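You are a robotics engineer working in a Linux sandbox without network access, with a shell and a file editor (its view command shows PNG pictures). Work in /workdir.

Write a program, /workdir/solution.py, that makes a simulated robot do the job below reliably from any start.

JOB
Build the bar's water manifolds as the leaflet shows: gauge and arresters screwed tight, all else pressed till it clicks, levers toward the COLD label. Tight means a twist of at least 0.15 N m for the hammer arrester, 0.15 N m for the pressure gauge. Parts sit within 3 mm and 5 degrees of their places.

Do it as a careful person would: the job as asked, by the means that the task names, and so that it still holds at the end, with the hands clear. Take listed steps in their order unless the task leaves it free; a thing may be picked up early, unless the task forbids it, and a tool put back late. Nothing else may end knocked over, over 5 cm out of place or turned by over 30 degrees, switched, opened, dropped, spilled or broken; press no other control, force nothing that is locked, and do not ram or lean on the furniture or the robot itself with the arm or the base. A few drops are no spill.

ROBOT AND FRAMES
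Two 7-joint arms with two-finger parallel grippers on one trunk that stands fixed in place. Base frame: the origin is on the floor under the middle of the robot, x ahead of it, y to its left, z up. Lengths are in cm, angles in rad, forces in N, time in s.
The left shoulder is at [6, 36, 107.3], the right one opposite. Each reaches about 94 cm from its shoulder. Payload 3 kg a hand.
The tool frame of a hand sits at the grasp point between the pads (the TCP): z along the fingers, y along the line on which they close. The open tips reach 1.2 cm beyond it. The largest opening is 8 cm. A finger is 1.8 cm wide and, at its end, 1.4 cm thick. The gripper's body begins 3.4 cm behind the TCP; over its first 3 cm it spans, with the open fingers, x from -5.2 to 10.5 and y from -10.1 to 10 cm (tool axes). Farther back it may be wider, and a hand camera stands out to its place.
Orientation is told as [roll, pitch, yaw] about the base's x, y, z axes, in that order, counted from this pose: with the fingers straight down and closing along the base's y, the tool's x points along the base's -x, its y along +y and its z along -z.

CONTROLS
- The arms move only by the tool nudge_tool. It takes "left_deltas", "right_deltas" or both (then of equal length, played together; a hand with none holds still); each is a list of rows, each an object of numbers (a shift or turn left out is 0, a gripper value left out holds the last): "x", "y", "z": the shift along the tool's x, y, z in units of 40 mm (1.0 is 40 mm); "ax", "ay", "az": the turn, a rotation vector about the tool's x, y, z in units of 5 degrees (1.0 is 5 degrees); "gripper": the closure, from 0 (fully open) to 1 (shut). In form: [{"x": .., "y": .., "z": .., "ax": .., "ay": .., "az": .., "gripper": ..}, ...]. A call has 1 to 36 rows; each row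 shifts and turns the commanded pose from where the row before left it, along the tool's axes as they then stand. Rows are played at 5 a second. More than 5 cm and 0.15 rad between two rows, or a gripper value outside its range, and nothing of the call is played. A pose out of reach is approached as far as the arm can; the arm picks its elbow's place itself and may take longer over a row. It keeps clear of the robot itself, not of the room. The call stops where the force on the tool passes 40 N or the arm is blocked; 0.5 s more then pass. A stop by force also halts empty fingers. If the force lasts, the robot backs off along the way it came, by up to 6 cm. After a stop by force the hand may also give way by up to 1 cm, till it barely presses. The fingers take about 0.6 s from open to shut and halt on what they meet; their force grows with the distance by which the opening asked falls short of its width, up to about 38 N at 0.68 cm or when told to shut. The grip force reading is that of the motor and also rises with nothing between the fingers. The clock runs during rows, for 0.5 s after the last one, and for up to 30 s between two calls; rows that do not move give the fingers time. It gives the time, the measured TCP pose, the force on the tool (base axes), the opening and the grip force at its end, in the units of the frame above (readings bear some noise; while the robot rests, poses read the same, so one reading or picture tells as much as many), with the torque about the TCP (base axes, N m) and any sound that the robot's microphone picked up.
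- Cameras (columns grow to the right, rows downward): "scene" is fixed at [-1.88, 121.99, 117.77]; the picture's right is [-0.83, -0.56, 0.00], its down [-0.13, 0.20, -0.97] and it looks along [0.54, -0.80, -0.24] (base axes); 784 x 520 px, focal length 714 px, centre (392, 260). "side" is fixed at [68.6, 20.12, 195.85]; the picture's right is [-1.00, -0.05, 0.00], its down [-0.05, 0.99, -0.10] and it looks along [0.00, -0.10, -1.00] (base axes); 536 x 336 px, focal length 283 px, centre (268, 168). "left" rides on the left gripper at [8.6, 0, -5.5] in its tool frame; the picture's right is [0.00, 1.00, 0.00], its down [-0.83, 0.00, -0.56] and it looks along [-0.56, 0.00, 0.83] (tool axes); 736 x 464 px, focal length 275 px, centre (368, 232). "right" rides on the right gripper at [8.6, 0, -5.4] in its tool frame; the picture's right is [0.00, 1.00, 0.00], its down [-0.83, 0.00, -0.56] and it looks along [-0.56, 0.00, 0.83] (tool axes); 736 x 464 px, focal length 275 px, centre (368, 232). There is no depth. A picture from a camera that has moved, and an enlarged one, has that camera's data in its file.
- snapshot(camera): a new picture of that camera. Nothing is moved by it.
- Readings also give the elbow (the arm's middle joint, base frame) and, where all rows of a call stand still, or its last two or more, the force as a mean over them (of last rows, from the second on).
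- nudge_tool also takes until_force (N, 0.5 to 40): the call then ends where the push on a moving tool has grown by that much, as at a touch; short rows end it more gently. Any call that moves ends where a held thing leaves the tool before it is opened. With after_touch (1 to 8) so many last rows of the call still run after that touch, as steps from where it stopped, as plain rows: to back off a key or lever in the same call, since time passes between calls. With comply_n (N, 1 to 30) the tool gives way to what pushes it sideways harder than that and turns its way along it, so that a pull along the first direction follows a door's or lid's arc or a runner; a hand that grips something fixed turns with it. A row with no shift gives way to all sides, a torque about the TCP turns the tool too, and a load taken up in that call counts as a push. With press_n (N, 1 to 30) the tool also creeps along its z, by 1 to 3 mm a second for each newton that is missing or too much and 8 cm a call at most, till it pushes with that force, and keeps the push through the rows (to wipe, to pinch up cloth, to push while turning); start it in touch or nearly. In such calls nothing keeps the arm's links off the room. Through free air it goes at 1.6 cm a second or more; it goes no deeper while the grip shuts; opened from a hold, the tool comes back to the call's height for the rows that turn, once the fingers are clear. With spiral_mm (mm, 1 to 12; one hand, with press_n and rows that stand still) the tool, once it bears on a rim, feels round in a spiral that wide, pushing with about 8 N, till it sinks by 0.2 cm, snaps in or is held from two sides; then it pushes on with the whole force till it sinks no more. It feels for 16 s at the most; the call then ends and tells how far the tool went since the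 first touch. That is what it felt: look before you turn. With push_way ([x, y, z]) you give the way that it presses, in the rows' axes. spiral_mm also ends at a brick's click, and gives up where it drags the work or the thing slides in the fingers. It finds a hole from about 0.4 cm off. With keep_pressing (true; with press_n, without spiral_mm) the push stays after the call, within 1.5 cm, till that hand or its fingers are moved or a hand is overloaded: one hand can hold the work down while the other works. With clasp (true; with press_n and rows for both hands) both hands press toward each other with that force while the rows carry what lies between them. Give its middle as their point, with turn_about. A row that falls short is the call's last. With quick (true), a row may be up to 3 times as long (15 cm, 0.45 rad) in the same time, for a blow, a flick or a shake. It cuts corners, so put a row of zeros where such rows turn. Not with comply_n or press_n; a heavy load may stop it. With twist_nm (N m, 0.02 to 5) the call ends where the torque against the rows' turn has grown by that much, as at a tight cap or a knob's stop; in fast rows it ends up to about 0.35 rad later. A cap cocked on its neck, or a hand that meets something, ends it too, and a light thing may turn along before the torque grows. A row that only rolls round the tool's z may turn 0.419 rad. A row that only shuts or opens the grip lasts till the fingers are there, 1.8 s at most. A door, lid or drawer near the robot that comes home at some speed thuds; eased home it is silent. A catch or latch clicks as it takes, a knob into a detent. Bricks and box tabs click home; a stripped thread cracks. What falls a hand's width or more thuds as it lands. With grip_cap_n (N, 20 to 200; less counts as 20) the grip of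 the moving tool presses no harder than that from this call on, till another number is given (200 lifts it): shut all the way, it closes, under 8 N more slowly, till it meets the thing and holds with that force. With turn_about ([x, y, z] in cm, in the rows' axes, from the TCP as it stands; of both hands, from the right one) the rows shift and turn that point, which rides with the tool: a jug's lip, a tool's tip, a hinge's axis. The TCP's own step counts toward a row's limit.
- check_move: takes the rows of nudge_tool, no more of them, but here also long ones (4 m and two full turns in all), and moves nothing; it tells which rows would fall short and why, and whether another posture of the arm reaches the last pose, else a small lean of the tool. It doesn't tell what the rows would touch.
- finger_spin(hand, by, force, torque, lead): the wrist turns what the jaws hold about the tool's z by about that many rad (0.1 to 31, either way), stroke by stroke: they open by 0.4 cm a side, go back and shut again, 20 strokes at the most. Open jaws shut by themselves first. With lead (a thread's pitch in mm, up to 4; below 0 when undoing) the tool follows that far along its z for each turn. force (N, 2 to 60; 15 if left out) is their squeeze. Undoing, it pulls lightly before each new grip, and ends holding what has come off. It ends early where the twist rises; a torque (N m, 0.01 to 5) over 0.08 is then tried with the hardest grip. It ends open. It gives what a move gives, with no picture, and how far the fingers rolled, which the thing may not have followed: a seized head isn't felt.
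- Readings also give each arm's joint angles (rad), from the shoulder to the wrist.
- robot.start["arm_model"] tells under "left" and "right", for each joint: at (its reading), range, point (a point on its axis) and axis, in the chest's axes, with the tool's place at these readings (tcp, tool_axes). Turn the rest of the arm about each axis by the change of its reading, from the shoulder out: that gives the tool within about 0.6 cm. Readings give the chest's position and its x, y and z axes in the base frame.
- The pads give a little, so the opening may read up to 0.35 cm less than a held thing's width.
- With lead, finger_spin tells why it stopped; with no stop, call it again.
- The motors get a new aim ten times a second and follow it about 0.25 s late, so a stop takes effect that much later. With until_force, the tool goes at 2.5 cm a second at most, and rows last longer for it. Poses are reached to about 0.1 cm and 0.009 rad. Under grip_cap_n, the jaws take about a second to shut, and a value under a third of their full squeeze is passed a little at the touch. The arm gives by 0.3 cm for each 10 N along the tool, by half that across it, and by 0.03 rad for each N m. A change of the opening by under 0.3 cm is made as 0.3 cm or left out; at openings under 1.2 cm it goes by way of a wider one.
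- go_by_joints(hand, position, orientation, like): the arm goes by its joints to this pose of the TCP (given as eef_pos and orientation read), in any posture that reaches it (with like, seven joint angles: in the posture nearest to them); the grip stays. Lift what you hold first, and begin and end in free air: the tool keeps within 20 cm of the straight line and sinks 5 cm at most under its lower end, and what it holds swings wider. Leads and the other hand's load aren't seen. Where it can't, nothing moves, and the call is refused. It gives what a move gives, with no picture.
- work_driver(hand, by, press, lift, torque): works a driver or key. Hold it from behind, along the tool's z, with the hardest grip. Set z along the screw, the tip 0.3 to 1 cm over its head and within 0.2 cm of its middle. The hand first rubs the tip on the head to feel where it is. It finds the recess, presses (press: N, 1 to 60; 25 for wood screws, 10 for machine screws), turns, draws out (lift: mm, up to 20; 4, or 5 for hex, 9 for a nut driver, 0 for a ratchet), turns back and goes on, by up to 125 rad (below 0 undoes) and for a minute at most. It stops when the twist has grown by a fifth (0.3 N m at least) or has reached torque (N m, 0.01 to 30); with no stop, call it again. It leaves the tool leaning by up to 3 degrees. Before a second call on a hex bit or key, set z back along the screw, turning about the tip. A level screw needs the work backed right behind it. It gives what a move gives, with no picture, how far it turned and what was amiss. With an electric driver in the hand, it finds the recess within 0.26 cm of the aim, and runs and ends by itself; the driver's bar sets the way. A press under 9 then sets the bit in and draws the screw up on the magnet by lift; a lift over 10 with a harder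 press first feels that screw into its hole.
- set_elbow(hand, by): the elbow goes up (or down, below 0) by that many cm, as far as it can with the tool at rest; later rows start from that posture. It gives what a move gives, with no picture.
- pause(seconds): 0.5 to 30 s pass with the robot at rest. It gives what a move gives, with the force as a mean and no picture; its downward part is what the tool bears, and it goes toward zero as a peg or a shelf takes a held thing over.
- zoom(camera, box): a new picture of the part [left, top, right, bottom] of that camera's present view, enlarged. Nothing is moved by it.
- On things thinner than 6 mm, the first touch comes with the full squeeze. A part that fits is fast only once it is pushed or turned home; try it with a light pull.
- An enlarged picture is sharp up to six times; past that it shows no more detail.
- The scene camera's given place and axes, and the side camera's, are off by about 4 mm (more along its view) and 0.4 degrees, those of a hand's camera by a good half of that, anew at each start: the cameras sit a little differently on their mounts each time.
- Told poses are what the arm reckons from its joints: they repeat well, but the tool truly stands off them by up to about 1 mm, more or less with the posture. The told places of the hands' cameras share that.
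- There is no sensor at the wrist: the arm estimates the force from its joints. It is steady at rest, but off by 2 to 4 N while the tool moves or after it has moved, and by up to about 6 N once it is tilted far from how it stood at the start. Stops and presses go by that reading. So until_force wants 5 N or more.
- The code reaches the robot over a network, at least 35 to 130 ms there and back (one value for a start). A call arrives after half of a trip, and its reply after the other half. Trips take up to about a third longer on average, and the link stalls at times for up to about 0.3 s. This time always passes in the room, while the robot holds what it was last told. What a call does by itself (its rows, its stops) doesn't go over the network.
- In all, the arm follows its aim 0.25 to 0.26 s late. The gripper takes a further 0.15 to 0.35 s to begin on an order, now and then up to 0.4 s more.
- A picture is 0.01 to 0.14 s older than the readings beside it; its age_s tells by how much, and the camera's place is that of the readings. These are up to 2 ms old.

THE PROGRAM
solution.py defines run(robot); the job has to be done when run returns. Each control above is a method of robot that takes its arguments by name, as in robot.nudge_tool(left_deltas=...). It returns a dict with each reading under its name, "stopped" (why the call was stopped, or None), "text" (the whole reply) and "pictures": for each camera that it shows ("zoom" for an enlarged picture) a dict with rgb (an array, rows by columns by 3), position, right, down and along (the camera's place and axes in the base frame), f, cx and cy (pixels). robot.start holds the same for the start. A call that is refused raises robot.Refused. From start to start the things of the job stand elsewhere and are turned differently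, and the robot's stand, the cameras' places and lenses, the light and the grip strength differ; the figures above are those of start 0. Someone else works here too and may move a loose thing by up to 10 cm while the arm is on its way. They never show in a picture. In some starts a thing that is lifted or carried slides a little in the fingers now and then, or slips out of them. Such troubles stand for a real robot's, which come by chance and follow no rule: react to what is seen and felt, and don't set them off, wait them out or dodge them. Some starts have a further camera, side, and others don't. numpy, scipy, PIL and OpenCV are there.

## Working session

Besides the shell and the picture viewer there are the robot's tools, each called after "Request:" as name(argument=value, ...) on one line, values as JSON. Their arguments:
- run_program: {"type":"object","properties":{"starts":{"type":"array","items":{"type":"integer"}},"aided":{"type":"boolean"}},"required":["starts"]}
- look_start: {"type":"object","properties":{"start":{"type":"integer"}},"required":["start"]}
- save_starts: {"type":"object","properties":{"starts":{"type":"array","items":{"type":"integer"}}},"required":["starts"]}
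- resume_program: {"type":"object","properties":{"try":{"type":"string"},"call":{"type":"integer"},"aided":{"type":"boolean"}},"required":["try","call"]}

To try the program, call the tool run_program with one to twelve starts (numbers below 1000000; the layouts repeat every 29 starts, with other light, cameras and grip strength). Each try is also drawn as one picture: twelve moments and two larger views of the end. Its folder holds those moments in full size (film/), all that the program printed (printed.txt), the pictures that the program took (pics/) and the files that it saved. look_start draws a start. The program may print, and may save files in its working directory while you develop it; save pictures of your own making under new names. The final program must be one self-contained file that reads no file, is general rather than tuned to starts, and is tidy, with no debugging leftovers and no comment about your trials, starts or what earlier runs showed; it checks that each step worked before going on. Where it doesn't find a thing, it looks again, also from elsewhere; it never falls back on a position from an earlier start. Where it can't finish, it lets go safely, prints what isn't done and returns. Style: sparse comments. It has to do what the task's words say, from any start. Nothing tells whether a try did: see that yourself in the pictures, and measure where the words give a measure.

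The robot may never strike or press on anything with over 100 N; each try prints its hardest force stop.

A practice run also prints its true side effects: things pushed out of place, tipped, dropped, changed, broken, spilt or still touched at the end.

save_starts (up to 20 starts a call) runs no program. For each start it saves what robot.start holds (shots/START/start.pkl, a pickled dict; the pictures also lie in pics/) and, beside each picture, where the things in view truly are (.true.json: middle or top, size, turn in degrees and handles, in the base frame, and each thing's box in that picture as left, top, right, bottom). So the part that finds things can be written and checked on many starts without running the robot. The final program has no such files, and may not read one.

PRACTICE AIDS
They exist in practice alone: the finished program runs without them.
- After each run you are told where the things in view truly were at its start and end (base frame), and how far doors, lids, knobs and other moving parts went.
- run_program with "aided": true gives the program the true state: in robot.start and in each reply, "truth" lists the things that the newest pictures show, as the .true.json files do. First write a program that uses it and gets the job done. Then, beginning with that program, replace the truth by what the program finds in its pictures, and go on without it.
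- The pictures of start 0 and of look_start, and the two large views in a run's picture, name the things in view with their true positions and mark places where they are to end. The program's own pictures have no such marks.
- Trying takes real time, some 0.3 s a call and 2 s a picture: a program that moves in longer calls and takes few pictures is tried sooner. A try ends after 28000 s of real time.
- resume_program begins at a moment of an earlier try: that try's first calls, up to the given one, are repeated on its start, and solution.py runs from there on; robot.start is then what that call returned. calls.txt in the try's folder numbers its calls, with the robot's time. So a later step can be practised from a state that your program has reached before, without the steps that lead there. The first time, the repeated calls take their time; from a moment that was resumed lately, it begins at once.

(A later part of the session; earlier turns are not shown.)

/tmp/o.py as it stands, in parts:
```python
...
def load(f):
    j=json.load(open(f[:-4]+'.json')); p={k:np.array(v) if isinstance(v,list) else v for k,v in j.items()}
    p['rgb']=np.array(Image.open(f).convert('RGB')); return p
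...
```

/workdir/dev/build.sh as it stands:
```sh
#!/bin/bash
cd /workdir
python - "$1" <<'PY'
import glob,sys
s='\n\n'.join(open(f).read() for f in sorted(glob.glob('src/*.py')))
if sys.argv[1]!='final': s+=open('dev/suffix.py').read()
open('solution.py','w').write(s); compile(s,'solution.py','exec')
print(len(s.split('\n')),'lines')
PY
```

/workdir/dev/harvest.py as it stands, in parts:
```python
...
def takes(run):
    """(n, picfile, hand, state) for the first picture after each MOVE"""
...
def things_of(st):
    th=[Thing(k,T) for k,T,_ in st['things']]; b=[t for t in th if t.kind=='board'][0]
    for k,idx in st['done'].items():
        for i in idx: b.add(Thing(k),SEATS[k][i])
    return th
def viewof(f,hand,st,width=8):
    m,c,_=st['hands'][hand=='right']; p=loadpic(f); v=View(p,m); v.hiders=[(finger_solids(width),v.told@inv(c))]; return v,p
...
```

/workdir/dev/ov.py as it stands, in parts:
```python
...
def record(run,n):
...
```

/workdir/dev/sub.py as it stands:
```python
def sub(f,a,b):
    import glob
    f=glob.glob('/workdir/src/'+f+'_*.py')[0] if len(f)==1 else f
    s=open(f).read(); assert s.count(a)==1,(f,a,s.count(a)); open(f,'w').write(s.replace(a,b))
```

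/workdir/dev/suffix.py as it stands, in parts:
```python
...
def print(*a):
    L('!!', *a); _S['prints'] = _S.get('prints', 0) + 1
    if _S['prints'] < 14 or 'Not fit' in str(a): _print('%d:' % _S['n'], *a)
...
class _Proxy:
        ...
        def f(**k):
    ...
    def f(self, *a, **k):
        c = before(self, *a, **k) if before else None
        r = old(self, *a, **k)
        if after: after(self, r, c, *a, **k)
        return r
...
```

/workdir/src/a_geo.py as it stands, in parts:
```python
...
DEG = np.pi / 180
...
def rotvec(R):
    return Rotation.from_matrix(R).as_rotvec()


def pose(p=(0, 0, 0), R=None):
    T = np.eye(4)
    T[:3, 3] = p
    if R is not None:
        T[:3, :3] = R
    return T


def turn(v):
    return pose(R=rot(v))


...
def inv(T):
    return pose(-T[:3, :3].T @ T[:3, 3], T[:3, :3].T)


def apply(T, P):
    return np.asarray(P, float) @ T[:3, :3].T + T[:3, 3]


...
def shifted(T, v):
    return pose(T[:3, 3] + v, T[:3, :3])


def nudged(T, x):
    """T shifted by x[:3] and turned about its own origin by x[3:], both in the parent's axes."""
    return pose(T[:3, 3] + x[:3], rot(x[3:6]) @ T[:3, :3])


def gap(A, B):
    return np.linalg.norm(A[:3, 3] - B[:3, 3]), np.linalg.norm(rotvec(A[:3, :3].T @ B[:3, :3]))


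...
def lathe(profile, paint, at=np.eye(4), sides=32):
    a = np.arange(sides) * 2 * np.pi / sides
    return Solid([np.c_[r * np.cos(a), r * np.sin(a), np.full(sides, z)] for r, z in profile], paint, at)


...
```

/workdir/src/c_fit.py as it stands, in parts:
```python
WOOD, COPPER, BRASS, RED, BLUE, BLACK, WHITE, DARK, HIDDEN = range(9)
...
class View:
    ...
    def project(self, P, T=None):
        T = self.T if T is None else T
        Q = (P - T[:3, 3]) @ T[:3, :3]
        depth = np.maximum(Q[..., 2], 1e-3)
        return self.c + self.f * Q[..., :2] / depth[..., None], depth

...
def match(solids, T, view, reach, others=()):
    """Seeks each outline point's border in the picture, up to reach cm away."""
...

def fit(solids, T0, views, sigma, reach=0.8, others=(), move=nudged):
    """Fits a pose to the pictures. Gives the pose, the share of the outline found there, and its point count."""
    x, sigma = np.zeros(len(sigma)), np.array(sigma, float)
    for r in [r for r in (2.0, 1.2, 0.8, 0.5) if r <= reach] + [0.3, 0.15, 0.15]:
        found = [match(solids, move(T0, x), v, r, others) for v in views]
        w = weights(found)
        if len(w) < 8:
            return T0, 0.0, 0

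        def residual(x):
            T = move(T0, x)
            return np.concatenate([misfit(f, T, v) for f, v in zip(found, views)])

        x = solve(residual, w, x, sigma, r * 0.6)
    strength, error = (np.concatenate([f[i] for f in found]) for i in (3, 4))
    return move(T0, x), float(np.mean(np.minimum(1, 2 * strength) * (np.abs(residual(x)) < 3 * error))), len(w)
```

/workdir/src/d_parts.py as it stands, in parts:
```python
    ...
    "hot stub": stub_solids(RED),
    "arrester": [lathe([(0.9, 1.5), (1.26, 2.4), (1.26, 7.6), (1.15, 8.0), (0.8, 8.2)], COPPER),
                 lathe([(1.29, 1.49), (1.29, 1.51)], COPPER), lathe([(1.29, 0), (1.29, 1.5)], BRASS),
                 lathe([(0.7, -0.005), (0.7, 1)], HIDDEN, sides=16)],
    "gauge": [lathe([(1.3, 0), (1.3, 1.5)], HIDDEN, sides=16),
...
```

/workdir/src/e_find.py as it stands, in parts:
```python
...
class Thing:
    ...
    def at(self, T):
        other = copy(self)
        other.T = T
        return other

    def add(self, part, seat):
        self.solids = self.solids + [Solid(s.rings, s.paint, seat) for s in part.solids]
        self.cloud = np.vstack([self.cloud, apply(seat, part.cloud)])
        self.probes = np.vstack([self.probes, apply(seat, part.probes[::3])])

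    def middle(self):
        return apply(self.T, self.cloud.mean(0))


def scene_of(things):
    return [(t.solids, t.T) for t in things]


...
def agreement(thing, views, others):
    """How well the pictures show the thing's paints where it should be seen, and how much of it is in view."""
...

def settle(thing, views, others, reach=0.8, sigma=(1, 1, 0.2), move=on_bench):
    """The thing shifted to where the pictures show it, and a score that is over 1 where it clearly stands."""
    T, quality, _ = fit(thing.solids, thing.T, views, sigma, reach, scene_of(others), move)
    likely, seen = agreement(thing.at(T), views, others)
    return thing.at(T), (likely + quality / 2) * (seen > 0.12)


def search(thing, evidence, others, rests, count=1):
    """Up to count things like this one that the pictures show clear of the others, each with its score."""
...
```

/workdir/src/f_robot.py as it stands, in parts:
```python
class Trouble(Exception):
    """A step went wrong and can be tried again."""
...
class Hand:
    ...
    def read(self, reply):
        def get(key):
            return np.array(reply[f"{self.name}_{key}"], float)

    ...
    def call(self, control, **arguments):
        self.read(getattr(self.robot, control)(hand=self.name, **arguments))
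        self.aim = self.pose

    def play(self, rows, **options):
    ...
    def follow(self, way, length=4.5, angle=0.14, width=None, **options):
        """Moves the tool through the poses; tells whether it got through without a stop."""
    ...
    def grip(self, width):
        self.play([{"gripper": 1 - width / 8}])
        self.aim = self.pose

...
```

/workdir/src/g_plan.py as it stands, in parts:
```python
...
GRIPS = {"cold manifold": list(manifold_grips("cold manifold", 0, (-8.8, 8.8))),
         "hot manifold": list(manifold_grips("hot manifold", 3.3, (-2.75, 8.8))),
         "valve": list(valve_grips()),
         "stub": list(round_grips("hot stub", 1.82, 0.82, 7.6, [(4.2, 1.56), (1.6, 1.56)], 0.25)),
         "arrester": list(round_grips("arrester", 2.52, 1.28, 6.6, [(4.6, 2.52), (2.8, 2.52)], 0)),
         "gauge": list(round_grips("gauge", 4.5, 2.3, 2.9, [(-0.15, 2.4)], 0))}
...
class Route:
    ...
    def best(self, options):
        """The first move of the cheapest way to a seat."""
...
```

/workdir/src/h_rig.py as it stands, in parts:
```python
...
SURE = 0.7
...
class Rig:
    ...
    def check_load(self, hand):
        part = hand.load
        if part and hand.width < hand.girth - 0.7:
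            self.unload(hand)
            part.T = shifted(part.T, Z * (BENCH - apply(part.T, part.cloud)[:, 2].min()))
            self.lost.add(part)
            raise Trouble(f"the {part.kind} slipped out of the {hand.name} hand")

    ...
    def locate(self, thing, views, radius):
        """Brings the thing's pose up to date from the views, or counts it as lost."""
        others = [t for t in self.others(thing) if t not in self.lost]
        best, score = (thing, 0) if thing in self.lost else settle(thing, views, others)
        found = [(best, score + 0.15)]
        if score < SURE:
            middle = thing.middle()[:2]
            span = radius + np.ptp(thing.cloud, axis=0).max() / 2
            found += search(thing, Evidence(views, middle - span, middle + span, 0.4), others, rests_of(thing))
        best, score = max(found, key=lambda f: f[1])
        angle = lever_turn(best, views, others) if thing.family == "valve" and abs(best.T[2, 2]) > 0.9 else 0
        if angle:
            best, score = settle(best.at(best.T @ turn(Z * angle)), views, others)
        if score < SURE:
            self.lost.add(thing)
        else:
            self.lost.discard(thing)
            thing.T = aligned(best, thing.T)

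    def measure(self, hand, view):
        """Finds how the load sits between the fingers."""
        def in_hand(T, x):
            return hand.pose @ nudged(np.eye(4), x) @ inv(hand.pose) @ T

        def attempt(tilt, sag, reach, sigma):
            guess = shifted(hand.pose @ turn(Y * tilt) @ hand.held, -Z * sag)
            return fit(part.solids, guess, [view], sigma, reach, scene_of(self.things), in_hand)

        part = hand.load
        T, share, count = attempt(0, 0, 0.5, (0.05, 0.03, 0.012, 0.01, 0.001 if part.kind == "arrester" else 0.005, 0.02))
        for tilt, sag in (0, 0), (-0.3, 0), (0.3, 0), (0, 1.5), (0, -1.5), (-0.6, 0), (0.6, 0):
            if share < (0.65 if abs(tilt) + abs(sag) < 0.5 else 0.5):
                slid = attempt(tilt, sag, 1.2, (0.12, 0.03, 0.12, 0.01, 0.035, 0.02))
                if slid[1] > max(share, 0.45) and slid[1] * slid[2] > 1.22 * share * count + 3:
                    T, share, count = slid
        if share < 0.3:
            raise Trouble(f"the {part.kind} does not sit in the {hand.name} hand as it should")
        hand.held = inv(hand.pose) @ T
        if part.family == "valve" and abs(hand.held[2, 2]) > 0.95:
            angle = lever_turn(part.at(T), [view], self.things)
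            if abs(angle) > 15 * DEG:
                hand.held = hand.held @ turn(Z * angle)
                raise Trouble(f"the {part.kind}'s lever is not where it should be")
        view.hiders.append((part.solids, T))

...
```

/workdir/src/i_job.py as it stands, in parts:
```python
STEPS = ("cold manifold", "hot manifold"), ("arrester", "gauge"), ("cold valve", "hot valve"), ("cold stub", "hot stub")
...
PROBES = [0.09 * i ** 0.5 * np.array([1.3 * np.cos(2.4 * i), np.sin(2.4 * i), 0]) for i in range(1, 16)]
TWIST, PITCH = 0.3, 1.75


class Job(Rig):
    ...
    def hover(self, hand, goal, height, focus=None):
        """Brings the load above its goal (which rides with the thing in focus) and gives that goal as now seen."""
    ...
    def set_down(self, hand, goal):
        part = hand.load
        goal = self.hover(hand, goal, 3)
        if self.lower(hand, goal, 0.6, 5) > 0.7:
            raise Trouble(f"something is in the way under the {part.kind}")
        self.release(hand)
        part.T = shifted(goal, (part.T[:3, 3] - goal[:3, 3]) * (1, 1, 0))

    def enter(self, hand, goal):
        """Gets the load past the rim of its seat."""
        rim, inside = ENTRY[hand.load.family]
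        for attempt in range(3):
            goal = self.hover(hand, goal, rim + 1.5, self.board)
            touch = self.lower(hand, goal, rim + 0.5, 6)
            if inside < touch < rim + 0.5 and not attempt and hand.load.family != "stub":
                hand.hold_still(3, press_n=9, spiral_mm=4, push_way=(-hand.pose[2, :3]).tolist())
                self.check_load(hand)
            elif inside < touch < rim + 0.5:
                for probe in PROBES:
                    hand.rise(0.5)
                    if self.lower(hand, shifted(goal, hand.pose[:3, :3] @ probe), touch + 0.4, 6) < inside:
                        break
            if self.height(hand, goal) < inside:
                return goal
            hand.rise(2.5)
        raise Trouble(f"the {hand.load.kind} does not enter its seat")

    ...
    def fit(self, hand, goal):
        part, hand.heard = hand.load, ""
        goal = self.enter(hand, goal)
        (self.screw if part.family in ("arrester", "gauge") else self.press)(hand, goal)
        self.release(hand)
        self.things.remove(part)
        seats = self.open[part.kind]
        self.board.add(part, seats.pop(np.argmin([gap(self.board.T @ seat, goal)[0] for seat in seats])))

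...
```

View /tmp/a.png

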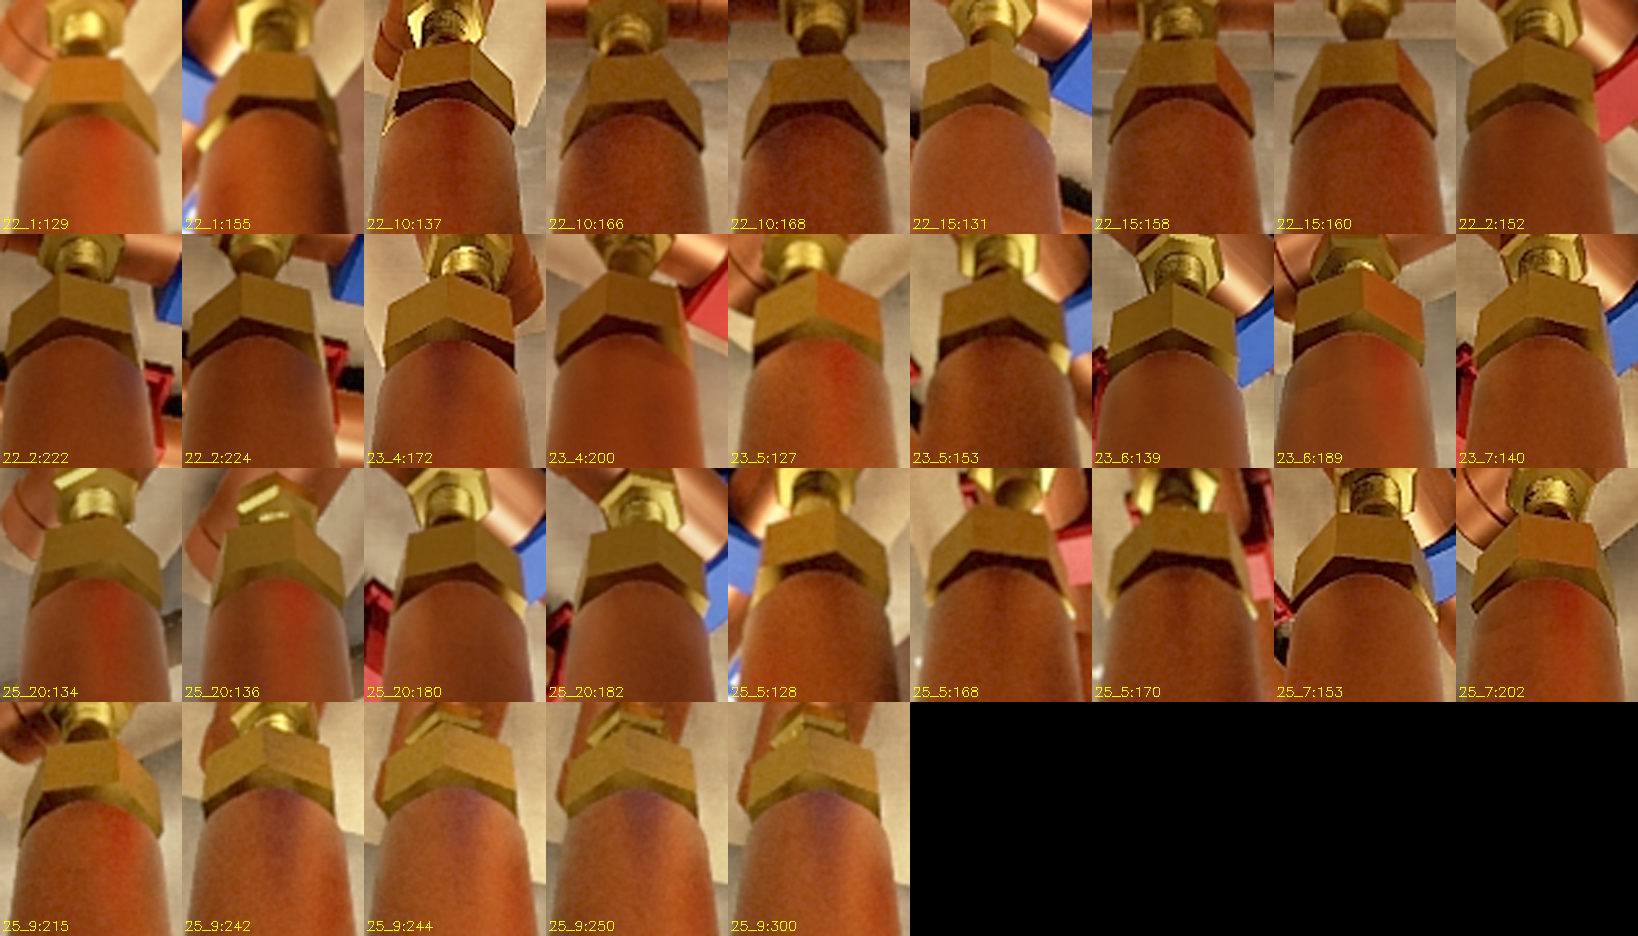

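```bash
cd /workdir; cat > /tmp/ar2.py <<'EOF'
import sys; sys.argv=sys.argv[:1]
exec(open('/workdir/dev/ov.py').read().split('if __name__')[0])
cases=pickle.load(open('/tmp/cases.pkl','rb')); R=[(run,n,tr)+record(run,n) for run,n,tr in cases]
def model(yaw,rc=1.39,h=1.5,prof=((0.9,1.5),(1.26,2.4))):
    return [lathe([*prof,(1.26, 7.6), (1.15, 8.0), (0.8, 8.2)], COPPER), lathe([(rc,0),(rc,h)],BRASS,turn(Z*yaw),6), lathe([(0.7, -0.005), (0.7, 1)], HIDDEN, sides=16)]
def go(show=False,sig=(0.15, 0.03, 0.03, 0.01, 0.001, 0.02),yaws=4,**k):
    out=[]
    for run,n,tr,r,h,v,p,m in R:
        P=m['pose']
        def in_hand(T,x): return P@nudged(np.eye(4),x)@inv(P)@T
        T0=P@inv(GRIPS['arrester'][0].tool)
        T,sh,c=max((fit(model(y,**k),T0,[v],sig,0.5,scene_of(r.things),in_hand) for y in np.arange(yaws)*60/yaws*DEG),key=lambda f:f[1])
        d=(inv(P)@T)[:3,3]-(inv(P)@T0)[:3,3]; e=(np.array(tr['centre'])-apply(T,Z*4.1))@P[:3,:3] if tr else np.full(3,np.nan)
        out.append([sh,*d,*e])
        if show: print(run,n,'%.2f'%sh,d.round(2),e.round(2) if tr else '',tr['tilt'] if tr else '')
    o=np.array(out); print(k,'share %.3f min %.2f'%(o[:,0].mean(),o[:,0].min()),'d',o[:,1:4].mean(0).round(3),o[:,1:4].std(0).round(3),'err',np.nanmean(o[:,4:],0).round(3),np.nanstd(o[:,4:],0).round(3))
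if __name__=='__main__':
  for prof in ((0.9,1.5),(1.26,2.4)),((0.9,1.5),(1.26,2.6)),((0.9,1.5),(1.26,2.2)),((0.9,1.5),(1.26,2.0)): go(prof=prof)
  for rc in 1.33,1.45: go(rc=rc)
  for h in 1.3,1.7: go(h=h)
EOF
time python /tmp/ar2.py
```

```text
{'prof': ((0.9, 1.5), (1.26, 2.4))} share 0.681 min 0.57 d [ 0.14  0.02 -0.03] [0.13 0.05 0.06] err [-0.14 -0.    0.03] [0.13 0.06 0.04]
{'prof': ((0.9, 1.5), (1.26, 2.6))} share 0.667 min 0.57 d [ 0.12  0.02 -0.03] [0.14 0.05 0.06] err [-0.14 -0.01  0.03] [0.15 0.06 0.03]
{'prof': ((0.9, 1.5), (1.26, 2.2))} share 0.710 min 0.55 d [ 0.09  0.03 -0.01] [0.13 0.04 0.06] err [-0.09 -0.01  0.01] [0.1  0.06 0.04]
{'prof': ((0.9, 1.5), (1.26, 2.0))} share 0.728 min 0.59 d [ 0.08  0.03 -0.01] [0.13 0.05 0.06] err [-0.08 -0.    0.01] [0.17 0.06 0.05]
{'rc': 1.33} share 0.700 min 0.56 d [ 0.19  0.02 -0.05] [0.13 0.06 0.06] err [-0.16 -0.01  0.04] [0.12 0.06 0.04]
{'rc': 1.45} share 0.647 min 0.51 d [ 0.1   0.03 -0.02] [0.14 0.05 0.05] err [-0.12 -0.01  0.02] [0.14 0.06 0.04]
{'h': 1.3} share 0.689 min 0.55 d [ 0.13  0.02 -0.03] [0.14 0.05 0.06] err [-0.13 -0.01  0.03] [0.13 0.06 0.04]
{'h': 1.7} share 0.700 min 0.59 d [ 0.12  0.03 -0.02] [0.13 0.05 0.06] err [-0.12 -0.    0.03] [0.1  0.06 0.03]
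real	0m22.578s
user	0m22.471s
sys	0m0.289s
```

```bash
cd /workdir; cat > /tmp/ar3.py <<'EOF'
exec(open('/tmp/ar2.py').read().split("if __name__=='__main__':\n  for")[0])
ims=[]
for run,n,tr,r,h,v,p,m in [R[i] for i in (0,2,5,11,13,16,25,27,28,18)]:
    P=m['pose']; T0=P@inv(GRIPS['arrester'][0].tool)
    def in_hand(T,x): return P@nudged(np.eye(4),x)@inv(P)@T
    fs=[(fit(model(y),T0,[v],(0.15, 0.03, 0.03, 0.01, 0.001, 0.02),0.5,scene_of(r.things),in_hand),y) for y in np.arange(4)*15*DEG]
    (T,sh,c),y=max(fs,key=lambda f:f[0][1]); sc=5
    im=cv2.resize(p['rgb'],None,fx=sc,fy=sc,interpolation=cv2.INTER_CUBIC); im=np.clip(255*(im/255.)**.7,0,255).astype(np.uint8)
    Q,nm,tg,sg,_=match(model(y),T,v,0.15,scene_of(r.things))
    for u,s in zip(tg,sg): cv2.circle(im,tuple(((u+.5)*sc).astype(int).tolist()),2,(0,255,0) if s>.5 else (255,0,255),-1)
    for u in v.project(apply(T,Q))[0]: cv2.circle(im,tuple(((u+.5)*sc).astype(int).tolist()),1,(255,255,255),-1)
    im=im[sc*200:sc*300,sc*333:sc*403].copy(); cv2.putText(im,'%s:%d %.2f'%(run,n,sh),(2,490),0,.5,(255,255,0)); ims.append(im)
Image.fromarray(np.vstack([np.hstack(ims[:5]),np.hstack(ims[5:])])).save('/tmp/a.png')
EOF
python /tmp/ar3.py
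```

```text
(no output)
```

View /tmp/a.png

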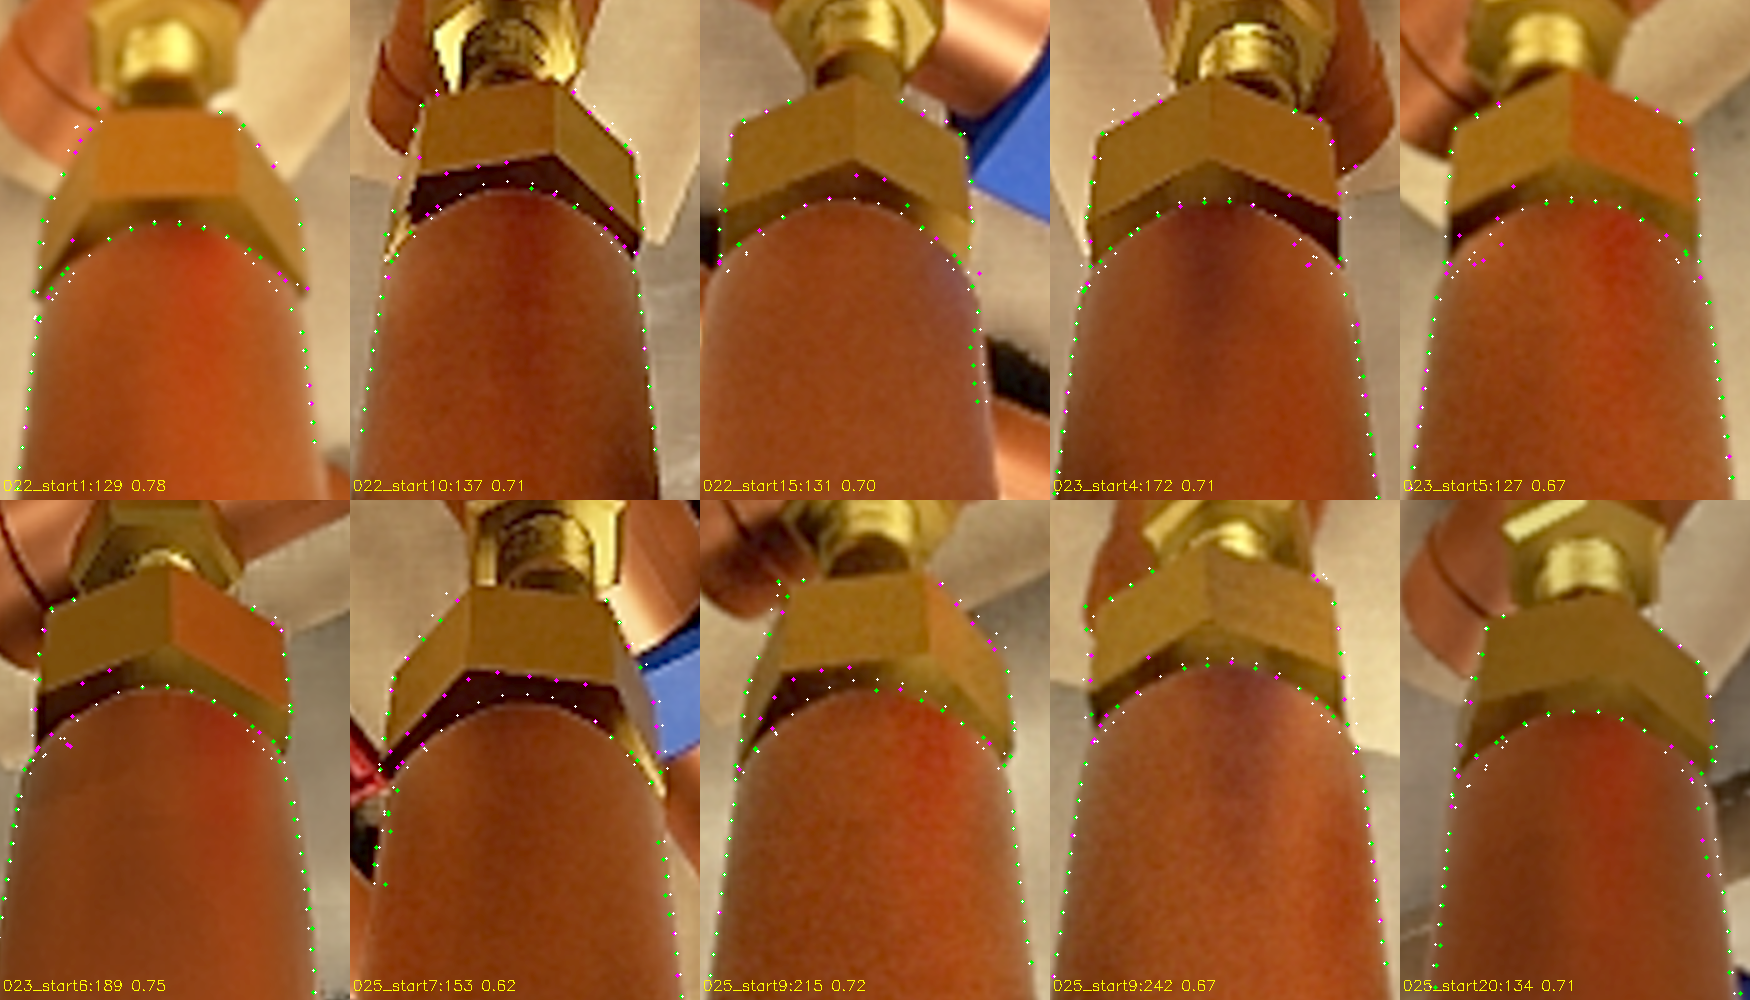

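```bash
cd /workdir; cat > /tmp/ar4.py <<'EOF'
exec(open('/tmp/ar2.py').read().split("if __name__=='__main__':\n  for")[0])
def model(yaw,rc=1.38,h=1.5,prof=((0.9,1.5),(1.26,2.4)),rb=1.26):
    return [lathe([*prof,(rb, 7.6), (1.15, 8.0), (0.8, 8.2)], COPPER), lathe([(rc,0),(rc,h)],BRASS,turn(Z*yaw),6), lathe([(rc-.01,h-.1),(rc-.01,h+.005)],DARK,turn(Z*yaw),6), lathe([(0.7, -0.005), (0.7, 1)], HIDDEN, sides=16)]
if __name__=='__main__':
  for z in 2.0,2.15,2.3,2.45: go(prof=((0.9,1.5),(1.26,z)))
  for z in 2.0,2.15,2.3: go(prof=((0.9,1.5),(1.25,z)),rb=1.25)
  for z in 2.0,2.15: go(prof=((0.9,1.5),(1.25,z)),rb=1.25,yaws=6,h=1.4)
  for z in 2.0,2.15: go(prof=((0.9,1.5),(1.25,z)),rb=1.25,yaws=6)
EOF
time python /tmp/ar4.py
```

```text
{'prof': ((0.9, 1.5), (1.26, 2.0))} share 0.711 min 0.46 d [ 0.05  0.02 -0.  ] [0.13 0.05 0.05] err [-0.04 -0.01 -0.  ] [0.06 0.06 0.04]
{'prof': ((0.9, 1.5), (1.26, 2.15))} share 0.695 min 0.43 d [ 0.07  0.02 -0.01] [0.14 0.05 0.05] err [-0.05 -0.    0.  ] [0.06 0.06 0.04]
{'prof': ((0.9, 1.5), (1.26, 2.3))} share 0.676 min 0.41 d [ 0.07  0.02 -0.01] [0.14 0.05 0.05] err [-0.06 -0.01  0.01] [0.06 0.06 0.04]
{'prof': ((0.9, 1.5), (1.26, 2.45))} share 0.652 min 0.41 d [ 0.07  0.02 -0.01] [0.14 0.05 0.05] err [-0.05 -0.01  0.  ] [0.06 0.06 0.04]
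{'prof': ((0.9, 1.5), (1.25, 2.0)), 'rb': 1.25} share 0.713 min 0.46 d [ 0.06  0.03 -0.01] [0.14 0.05 0.05] err [-0.05 -0.01  0.  ] [0.06 0.06 0.04]
{'prof': ((0.9, 1.5), (1.25, 2.15)), 'rb': 1.25} share 0.692 min 0.45 d [ 0.07  0.02 -0.01] [0.14 0.05 0.05] err [-0.06 -0.01  0.01] [0.06 0.06 0.04]
{'prof': ((0.9, 1.5), (1.25, 2.3)), 'rb': 1.25} share 0.685 min 0.43 d [ 0.09  0.02 -0.01] [0.15 0.06 0.06] err [-0.07 -0.01  0.01] [0.05 0.06 0.05]
{'prof': ((0.9, 1.5), (1.25, 2.0)), 'rb': 1.25, 'h': 1.4} share 0.704 min 0.44 d [0.03 0.03 0.  ] [0.15 0.05 0.05] err [-0.01 -0.   -0.01] [0.06 0.06 0.04]
{'prof': ((0.9, 1.5), (1.25, 2.15)), 'rb': 1.25, 'h': 1.4} share 0.699 min 0.46 d [ 0.05  0.03 -0.  ] [0.15 0.05 0.05] err [-0.03 -0.01  0.  ] [0.06 0.06 0.04]
{'prof': ((0.9, 1.5), (1.25, 2.0)), 'rb': 1.25} share 0.715 min 0.47 d [ 0.07  0.03 -0.01] [0.15 0.05 0.05] err [-0.04 -0.01  0.  ] [0.06 0.06 0.04]
{'prof': ((0.9, 1.5), (1.25, 2.15)), 'rb': 1.25} share 0.704 min 0.44 d [ 0.08  0.03 -0.01] [0.14 0.05 0.06] err [-0.06 -0.01  0.01] [0.05 0.06 0.04]
real	0m36.629s
user	0m36.475s
sys	0m0.316s
```

```bash
cd /workdir; cat > /tmp/e.py <<'EOF'
exec(open('/workdir/dev/sub.py').read())
sub('d','''    "arrester": [lathe([(0.9, 1.5), (1.26, 2.4), (1.26, 7.6), (1.15, 8.0), (0.8, 8.2)], COPPER),
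                 lathe([(1.29, 1.49), (1.29, 1.51)], COPPER), lathe([(1.29, 0), (1.29, 1.5)], BRASS),
''','''    "arrester": [lathe([(0.9, 1.5), (1.26, 2.0), (1.26, 7.6), (1.15, 8.0), (0.8, 8.2)], COPPER),
                 lathe([(1.37, 1.4), (1.37, 1.455)], DARK, sides=6), lathe([(1.38, 0), (1.38, 1.45)], BRASS, sides=6),
''')
sub('e','''def settle(thing, views, others, reach=0.8, sigma=(1, 1, 0.2), move=on_bench):
    """The thing shifted to where the pictures show it, and a score that is over 1 where it clearly stands."""
    T, quality, _ = fit(thing.solids, thing.T, views, sigma, reach, scene_of(others), move)
''','''def fit_thing(thing, views, others, sigma, reach, move):
    """Like fit, with the arrester's nut tried in several turns."""
    found = []
    for spin in np.arange(4 if thing.kind == "arrester" else 1) * 15 * DEG:
        T, share, count = fit(thing.solids, thing.T @ turn(Z * spin), views, sigma, reach, scene_of(others), move)
        found.append((T @ turn(-Z * spin), share, count))
    return max(found, key=lambda f: f[1])


def settle(thing, views, others):
    """The thing shifted to where the pictures show it, and a score that is over 1 where it clearly stands."""
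    T, quality, _ = fit_thing(thing, views, others, (1, 1, 0.2), 0.8, on_bench)
''')
sub('c','''def fit(solids, T0, views, sigma, reach=0.8, others=(), move=nudged):''','''def fit(solids, T0, views, sigma, reach, others, move):''')
sub('h','''            return fit(part.solids, guess, [view], sigma, reach, scene_of(self.things), in_hand)
''','''            return fit_thing(part.at(guess), [view], self.things, sigma, reach, in_hand)
''')
sub('h','''        T, share, count = attempt(0, 0, 0.5, (0.05, 0.03, 0.012, 0.01, 0.001 if part.kind == "arrester" else 0.005, 0.02))
''','''        shift, tilt = (0.12, 0.001) if part.kind == "arrester" else (0.05, 0.005)
        T, share, count = attempt(0, 0, 0.5, (shift, 0.03, 0.012, 0.01, tilt, 0.02))
''')
EOF
python /tmp/e.py; grep -n "settle(" src/*.py | cut -c1-140; cat > dev/t_meas.py <<'EOF'
import sys; _a=sys.argv[1:]; sys.argv=sys.argv[:1]
exec(open('/workdir/dev/ov.py').read().split('if __name__')[0])
_ft=fit_thing; FS=[]
def fit_thing(*a): r=_ft(*a); FS.append('%.2fx%d'%r[1:]); return r
E={}
for d in sorted(sum((glob.glob('/workdir/runs/'+g) for g in _a[1:]),[])):
    run=d.split('/')[-1]
    for m in pickle.load(open(d+'/meas.pkl','rb')):
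        if _a[0] not in m['kind'] and _a[0]!='all': continue
        r,h,v,p,m=record(run,m['n']); FS.clear(); msg=''
        try: r.measure(h,v)
        except Trouble as t: msg=str(t)
        D=h.held@inv(m['held']); k=h.load; T=m['truth']; T=T['things'] if isinstance(T,dict) else T or []
        c=apply(h.pose@h.held,(k.cloud.min(0)+k.cloud.max(0))/2); tr=[x for x in T if k.family in x['name'] and np.linalg.norm(c-x['centre'])<1.5]
        e=(np.array(tr[0]['centre'])-c)@h.pose[:3,:3] if tr else np.full(3,np.nan); E.setdefault(k.family,[]).append([float(FS[0][:4]),*e])
        if msg or np.linalg.norm(D[:3,3])>.35 or gap(D,np.eye(4))[1]>3*DEG or np.linalg.norm(e)>.3: print(run,m['n'],k.kind,*FS,'D',D[:3,3].round(2),(rotvec(D[:3,:3])/DEG).round(1),'err',e.round(2),tr[0]['tilt'] if tr else '',msg)
for k,e in E.items(): e=np.array(e); print(k,len(e),'share %.2f min %.2f'%(e[:,0].mean(),e[:,0].min()),np.nanmean(e[:,1:],0).round(2),np.nanstd(e[:,1:],0).round(2))
EOF
time python dev/t_meas.py arrester '02[235]_*' 2>&1 | tail -22
```

```text
src/e_find.py:168:def settle(thing, views, others):
src/e_find.py:179:    found = [settle(guess, evidence.views, others) for guess in islice(guesses, count + 3)
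src/h_rig.py:151:        best, score = (thing, 0) if thing in self.lost else settle(thing, views, others)
src/h_rig.py:160:            best, score = settle(best.at(best.T @ turn(Z * angle)), views, others)
023_start5 115 arrester 0.59x39 0.95x40 D [ 0.28  0.04 -0.3 ] [ 0.  -1.2  0.9] err [-0.15  0.1   0.2 ] 0 
023_start6 189 arrester 0.71x113 D [ 0.44  0.01 -0.  ] [-0.2  0.   1.6] err [ 0.01 -0.03  0.04] 0 
025_start20 136 arrester 0.40x103 0.43x116 0.44x112 0.49x109 0.29x98 0.27x122 0.19x93 0.22x132 D [-0.25 -0.01  0.09] [-0.2  7.5  0.1] err [nan nan nan]  
025_start20 168 arrester 0.86x37 D [0.29 0.03 0.01] [ 0.  -0.   0.5] err [-0.37  0.04  0.02] 0 
025_start5 114 arrester 0.58x38 0.97x39 D [ 0.38  0.05 -0.32] [ 0.  -0.9  1.3] err [-0.18  0.05  0.25] 1 
025_start7 53 arrester 0.59x121 0.68x120 0.69x122 0.75x123 D [-0.13 -0.05 -0.29] [-0.2  4.4  0.9] err [nan nan nan]  
arrester 63 share 0.70 min 0.39 [-0.05 -0.01  0.02] [0.11 0.06 0.08]
real	0m16.684s
user	0m16.677s
sys	0m0.148s
```

```bash
cd /workdir; python - <<'EOF'
import re,glob
for f in sorted(glob.glob('runs/02*_start*/log.txt')):
    L=open(f).read().split('\n')
    for i,l in enumerate(L):
        if 'left the tool' in l:
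            j=max(k for k in range(i) if 'MOVE' in L[k] or 'DRAG' in L[k]); calls=[x for x in L[j:i+1] if 'nudge' in x]
            g=max(k for k,x in enumerate(calls) if re.search(r'nudge_ . 1 ',x))
            print(f.split('/')[1],' '.join(L[j].split()[3:6]),'| after grip call',len(calls)-1-g,'t=%.1f'%(float(l.split()[1])-float(calls[g].split()[1])),re.search(r'\[.*?\]',l)[0],re.search(r'row \d+',l)[0],'of',l.split()[4], 'HEARD' in l)
EOF
```

```text
022_start10 left cold valve | after grip call 2 t=2.7 [57.88, 28.45, 85.44] row 4 of 15 False
022_start2 right arrester [ | after grip call 2 t=3.1 [62.12, -20.21, 90.63] row 6 of 12 True
023_start4 right arrester [ | after grip call 2 t=5.7 [49.68, 6.94, 90.69] row 19 of 24 True
023_start4 left cold valve | after grip call 2 t=2.6 [55.54, 34.29, 90.43] row 4 of 30 False
023_start4 left cold valve | after grip call 2 t=2.3 [71.09, 27.77, 80.08] row 1 of 36 False
023_start6 left hot valve | after grip call 2 t=2.6 [52.18, 12.12, 85.46] row 4 of 10 False
025_start9 left hot manifold | after grip call 1 t=1.4 [89.37, 45.0, 79.04] row 4 of 4 False
025_start9 right arrester [ | after grip call 1 t=1.3 [56.03, -26.08, 84.07] row 4 of 4 False
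```

```bash
cd /workdir; cat > dev/t_take.py <<'EOF'
import sys; _a=sys.argv[1:]
exec(open('/workdir/dev/harvest.py').read().split("if __name__")[0])
S={}; low=[]
for d in sorted(sum((glob.glob('/workdir/runs/'+g) for g in _a),[])):
    run=d.split('/')[-1]; txt=open(d+'/log.txt').read()
    for n,f,hand,st in takes(run):
        if re.search(r'\n\s*%d\s+\S+ !!'%n,txt) and run!='025_start7': continue
        v,p=viewof(f,hand,st); th=things_of(st); tcp=v.hiders[0][1][:3,3]
        mv=[l for l in txt.split('\n') if 'MOVE' in l and int(l.split()[0])<n]
        for t in th:
            if t.kind in('leaflet','rack'): continue
            o=[x for x in th if x is not t]; lk,seen=agreement(t,[v],o)
            if seen>.4 and lk<.45: print('  weak',run,n,t.kind,'%.2f seen %.2f'%(lk,seen),t.middle().round(0))
        t=min((t for t in th if t.family in mv[-1].split('[')[0]),key=lambda t:np.linalg.norm(t.middle()[:2]-np.array(mv[-1].split('[')[1].split(']')[0].split(),float)[:2])) if mv else None
        if t is not None and np.linalg.norm(t.middle()[:2]-tcp[:2])<9:
            b,s=settle(t,[v],[x for x in th if x is not t]); S.setdefault((t.family,abs(t.T[2,2])>.8),[]).append(s)
            if s<.85: print('  low',run,n,t.kind,'%.2f'%s)
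for k,s in S.items(): print(k,len(s),'%.2f %.2f'%(np.mean(s),np.min(s)))
EOF
time python dev/t_take.py '02[35]_*' 2>&1 | tail -50
```

```text
  weak 023_start4 117 arrester 0.00 seen 0.77 [50.  7. 78.]
  low 023_start4 117 arrester 0.00
  weak 023_start4 248 cold valve 0.08 seen 0.98 [52. 35. 75.]
  low 023_start4 248 cold valve 0.14
  weak 023_start4 407 cold valve 0.00 seen 0.94 [68. 28. 75.]
  low 023_start4 407 cold valve 0.00
  weak 023_start5 226 cold valve 0.00 seen 0.65 [58. 54. 77.]
  low 023_start5 226 cold valve 0.00
  weak 023_start5 454 hot stub 0.36 seen 0.98 [ 79. -16.  79.]
  weak 023_start6 69 cold valve 0.43 seen 0.82 [84. 28. 75.]
Traceback (most recent call last):
  File "/workdir/dev/t_take.py", line 14, in <module>
    t=min((t for t in th if t.family in mv[-1].split('[')[0]),key=lambda t:np.linalg.norm(t.middle()[:2]-np.array(mv[-1].split('[')[1].split(']')[0].split(),float)[:2])) if mv else None
      ~~~^^^^^^^^^^^^^^^^^^^^^^^^^^^^^^^^^^^^^^^^^^^^^^^^^^^^^^^^^^^^^^^^^^^^^^^^^^^^^^^^^^^^^^^^^^^^^^^^^^^^^^^^^^^^^^^^^^^^^^^^^^^^^^^^^^^^^^^^^^^^^^^^^^^^^^^^^^^^^^^^
ValueError: min() iterable argument is empty
real	0m7.692s
user	0m7.689s
sys	0m0.157s
```

```bash
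cd /workdir; sed -i 's/,float)\[:2\])) if mv else None/,float)[:2]),default=None) if mv else None/' dev/t_take.py; python dev/t_take.py '023_start[67]' '025_*' 2>&1 | tail -32
```

```text
  weak 023_start6 69 cold valve 0.43 seen 0.82 [84. 28. 75.]
  weak 023_start6 355 hot valve 0.00 seen 0.95 [52. 12. 75.]
  low 023_start6 355 hot valve 0.00
  low 023_start7 134 arrester 0.83
  weak 025_start5 122 arrester 0.44 seen 0.99 [ 56. -28.  78.]
  weak 025_start5 162 arrester 0.39 seen 0.94 [ 58. -24.  78.]
  weak 025_start7 164 gauge 0.01 seen 1.00 [ 52. -33.  76.]
  low 025_start7 164 gauge 0.07
  weak 025_start7 180 arrester 0.00 seen 0.96 [ 62. -48.  75.]
  low 025_start7 180 arrester 0.00
  weak 025_start7 182 arrester 0.00 seen 0.98 [ 51. -35.  75.]
  low 025_start7 182 arrester 0.00
  weak 025_start7 184 arrester 0.14 seen 0.98 [ 57. -44.  75.]
  low 025_start7 184 arrester 0.19
  weak 025_start7 190 arrester 0.13 seen 0.96 [ 57. -44.  75.]
  low 025_start7 190 arrester 0.16
  weak 025_start9 171 arrester 0.04 seen 0.90 [ 56. -26.  78.]
('manifold', np.True_) 16 1.11 0.99
('manifold', np.False_) 7 1.06 0.95
('gauge', np.True_) 8 1.01 0.07
('arrester', np.False_) 20 0.96 0.00
('arrester', np.True_) 12 0.97 0.83
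('stub', np.True_) 22 1.15 0.91
('valve', np.False_) 29 1.12 0.00
('valve', np.True_) 24 1.17 1.07
```

```bash
cd /workdir; cat > /tmp/e.py <<'EOF'
exec(open('/workdir/dev/sub.py').read())
sub('h','''        if score < SURE:
            self.lost.add(thing)
''','''        toppled = abs(abs(best.T[2, 2]) - abs(thing.T[2, 2])) > 0.5
        if score < SURE or (toppled and len(views) < 2):
            self.lost.add(thing)
''')
sub('i','''TWIST, PITCH = 0.3, 1.75
''','''SCREWED, TWIST, PITCH = STEPS[1], 0.3, 1.75
''')
sub('i','''            goal = self.hover(hand, goal, rim + 1.5, self.board)
''','''            goal = self.hover(hand, goal, rim + 1.5, self.board)
            askew = -hand.held[2, 2] < np.cos(2.5 * DEG) or np.hypot(*inv(hand.held)[:2, 3]) > 0.55
            if askew and hand.load.kind in SCREWED:
                raise Trouble(f"the {hand.load.kind} sits askew in the fingers")
''')
sub('i','''        part = hand.load
        for _ in range(3):
            hand.call("finger_spin", by=31, force=25, torque=TWIST, lead=PITCH)
            if hand.stopped:
                break
        if "twist" not in (hand.stopped or ""):
            raise Trouble(f"the {part.kind} did not get tight")
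''','''        """Screws the load down its thread till it is tight; one that jams early is taken off again."""
        part, rolled = hand.load, 0
        centred = shifted(hand.pose, ((hand.pose @ hand.held)[:3, 3] - hand.pose[:3, 3]) * (1, 1, 0))
        if gap(hand.pose, centred)[0] > 0.15:
            hand.held = inv(centred) @ hand.pose @ hand.held
            hand.grip(hand.girth + 0.5)
            hand.follow([centred])
        while rolled < 60:
            rolled += hand.spin(31, torque=TWIST, lead=PITCH)
            if hand.stopped:
                break
        if "twist" not in (hand.stopped or "") or rolled < 12:
            if hand.width > hand.girth - 0.7:
                hand.spin(-min(31, rolled + 3), lead=-PITCH)
                hand.grip(0)
                hand.follow([shifted(hand.aim, Z * 3)], 0.3, until_force=14)
            self.check_load(hand)
            raise Trouble(f"the {part.kind} did not get tight")
''')
sub('i','''part.family in ("arrester", "gauge") else''','''part.kind in SCREWED else''')
sub('f','''        self.read(getattr(self.robot, control)(hand=self.name, **arguments))
        self.aim = self.pose
''','''        reply = getattr(self.robot, control)(hand=self.name, **arguments)
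        self.read(reply)
        self.aim = self.pose
        return reply

    def spin(self, by, **options):
        return abs(self.call("finger_spin", by=by, force=25, **options).get("fingers rolled", 0))
''')
EOF
python /tmp/e.py; grep -h "finger " runs/02[235]_*/log.txt | python -c "
import sys,re
print(' '.join(re.search(r\"rolled': ([\d.]+)\",l)[1][:4]+('|' if 'twist' in l else '!' if 'STOP' in l else '') for l in sys.stdin))"
```

```text
19.0 5.44| 16.2 8.57| 19.3 5.41| 17.8 7.24| 18.6 6.33| 19.8 4.53| 16.4 8.76| 20.7 4.10| 17.8 6.61| 16.4 8.41| 18.5 6.35| 18.1 6.77| 18.5 6.80| 18.3 6.52| 18.1 6.77| 17.4 8.11| 16.7 8.13| 9.96 15.3 0.01| 16.2 8.58| 18.5 6.35| 17.1 8.11| 18.5 6.61| 19.0 5.44| 16.5 7.67| 16.9 8.30| 18.3 6.35| 18.8 5.42| 19.7 5.42| 18.8 6.52| 17.6 7.24| 17.4 7.67| 16.7 8.13| 17.8 7.41| 17.1 7.80| 0.0!
```

```bash
cd /workdir; dev/build.sh
```

```text
1780 lines
```

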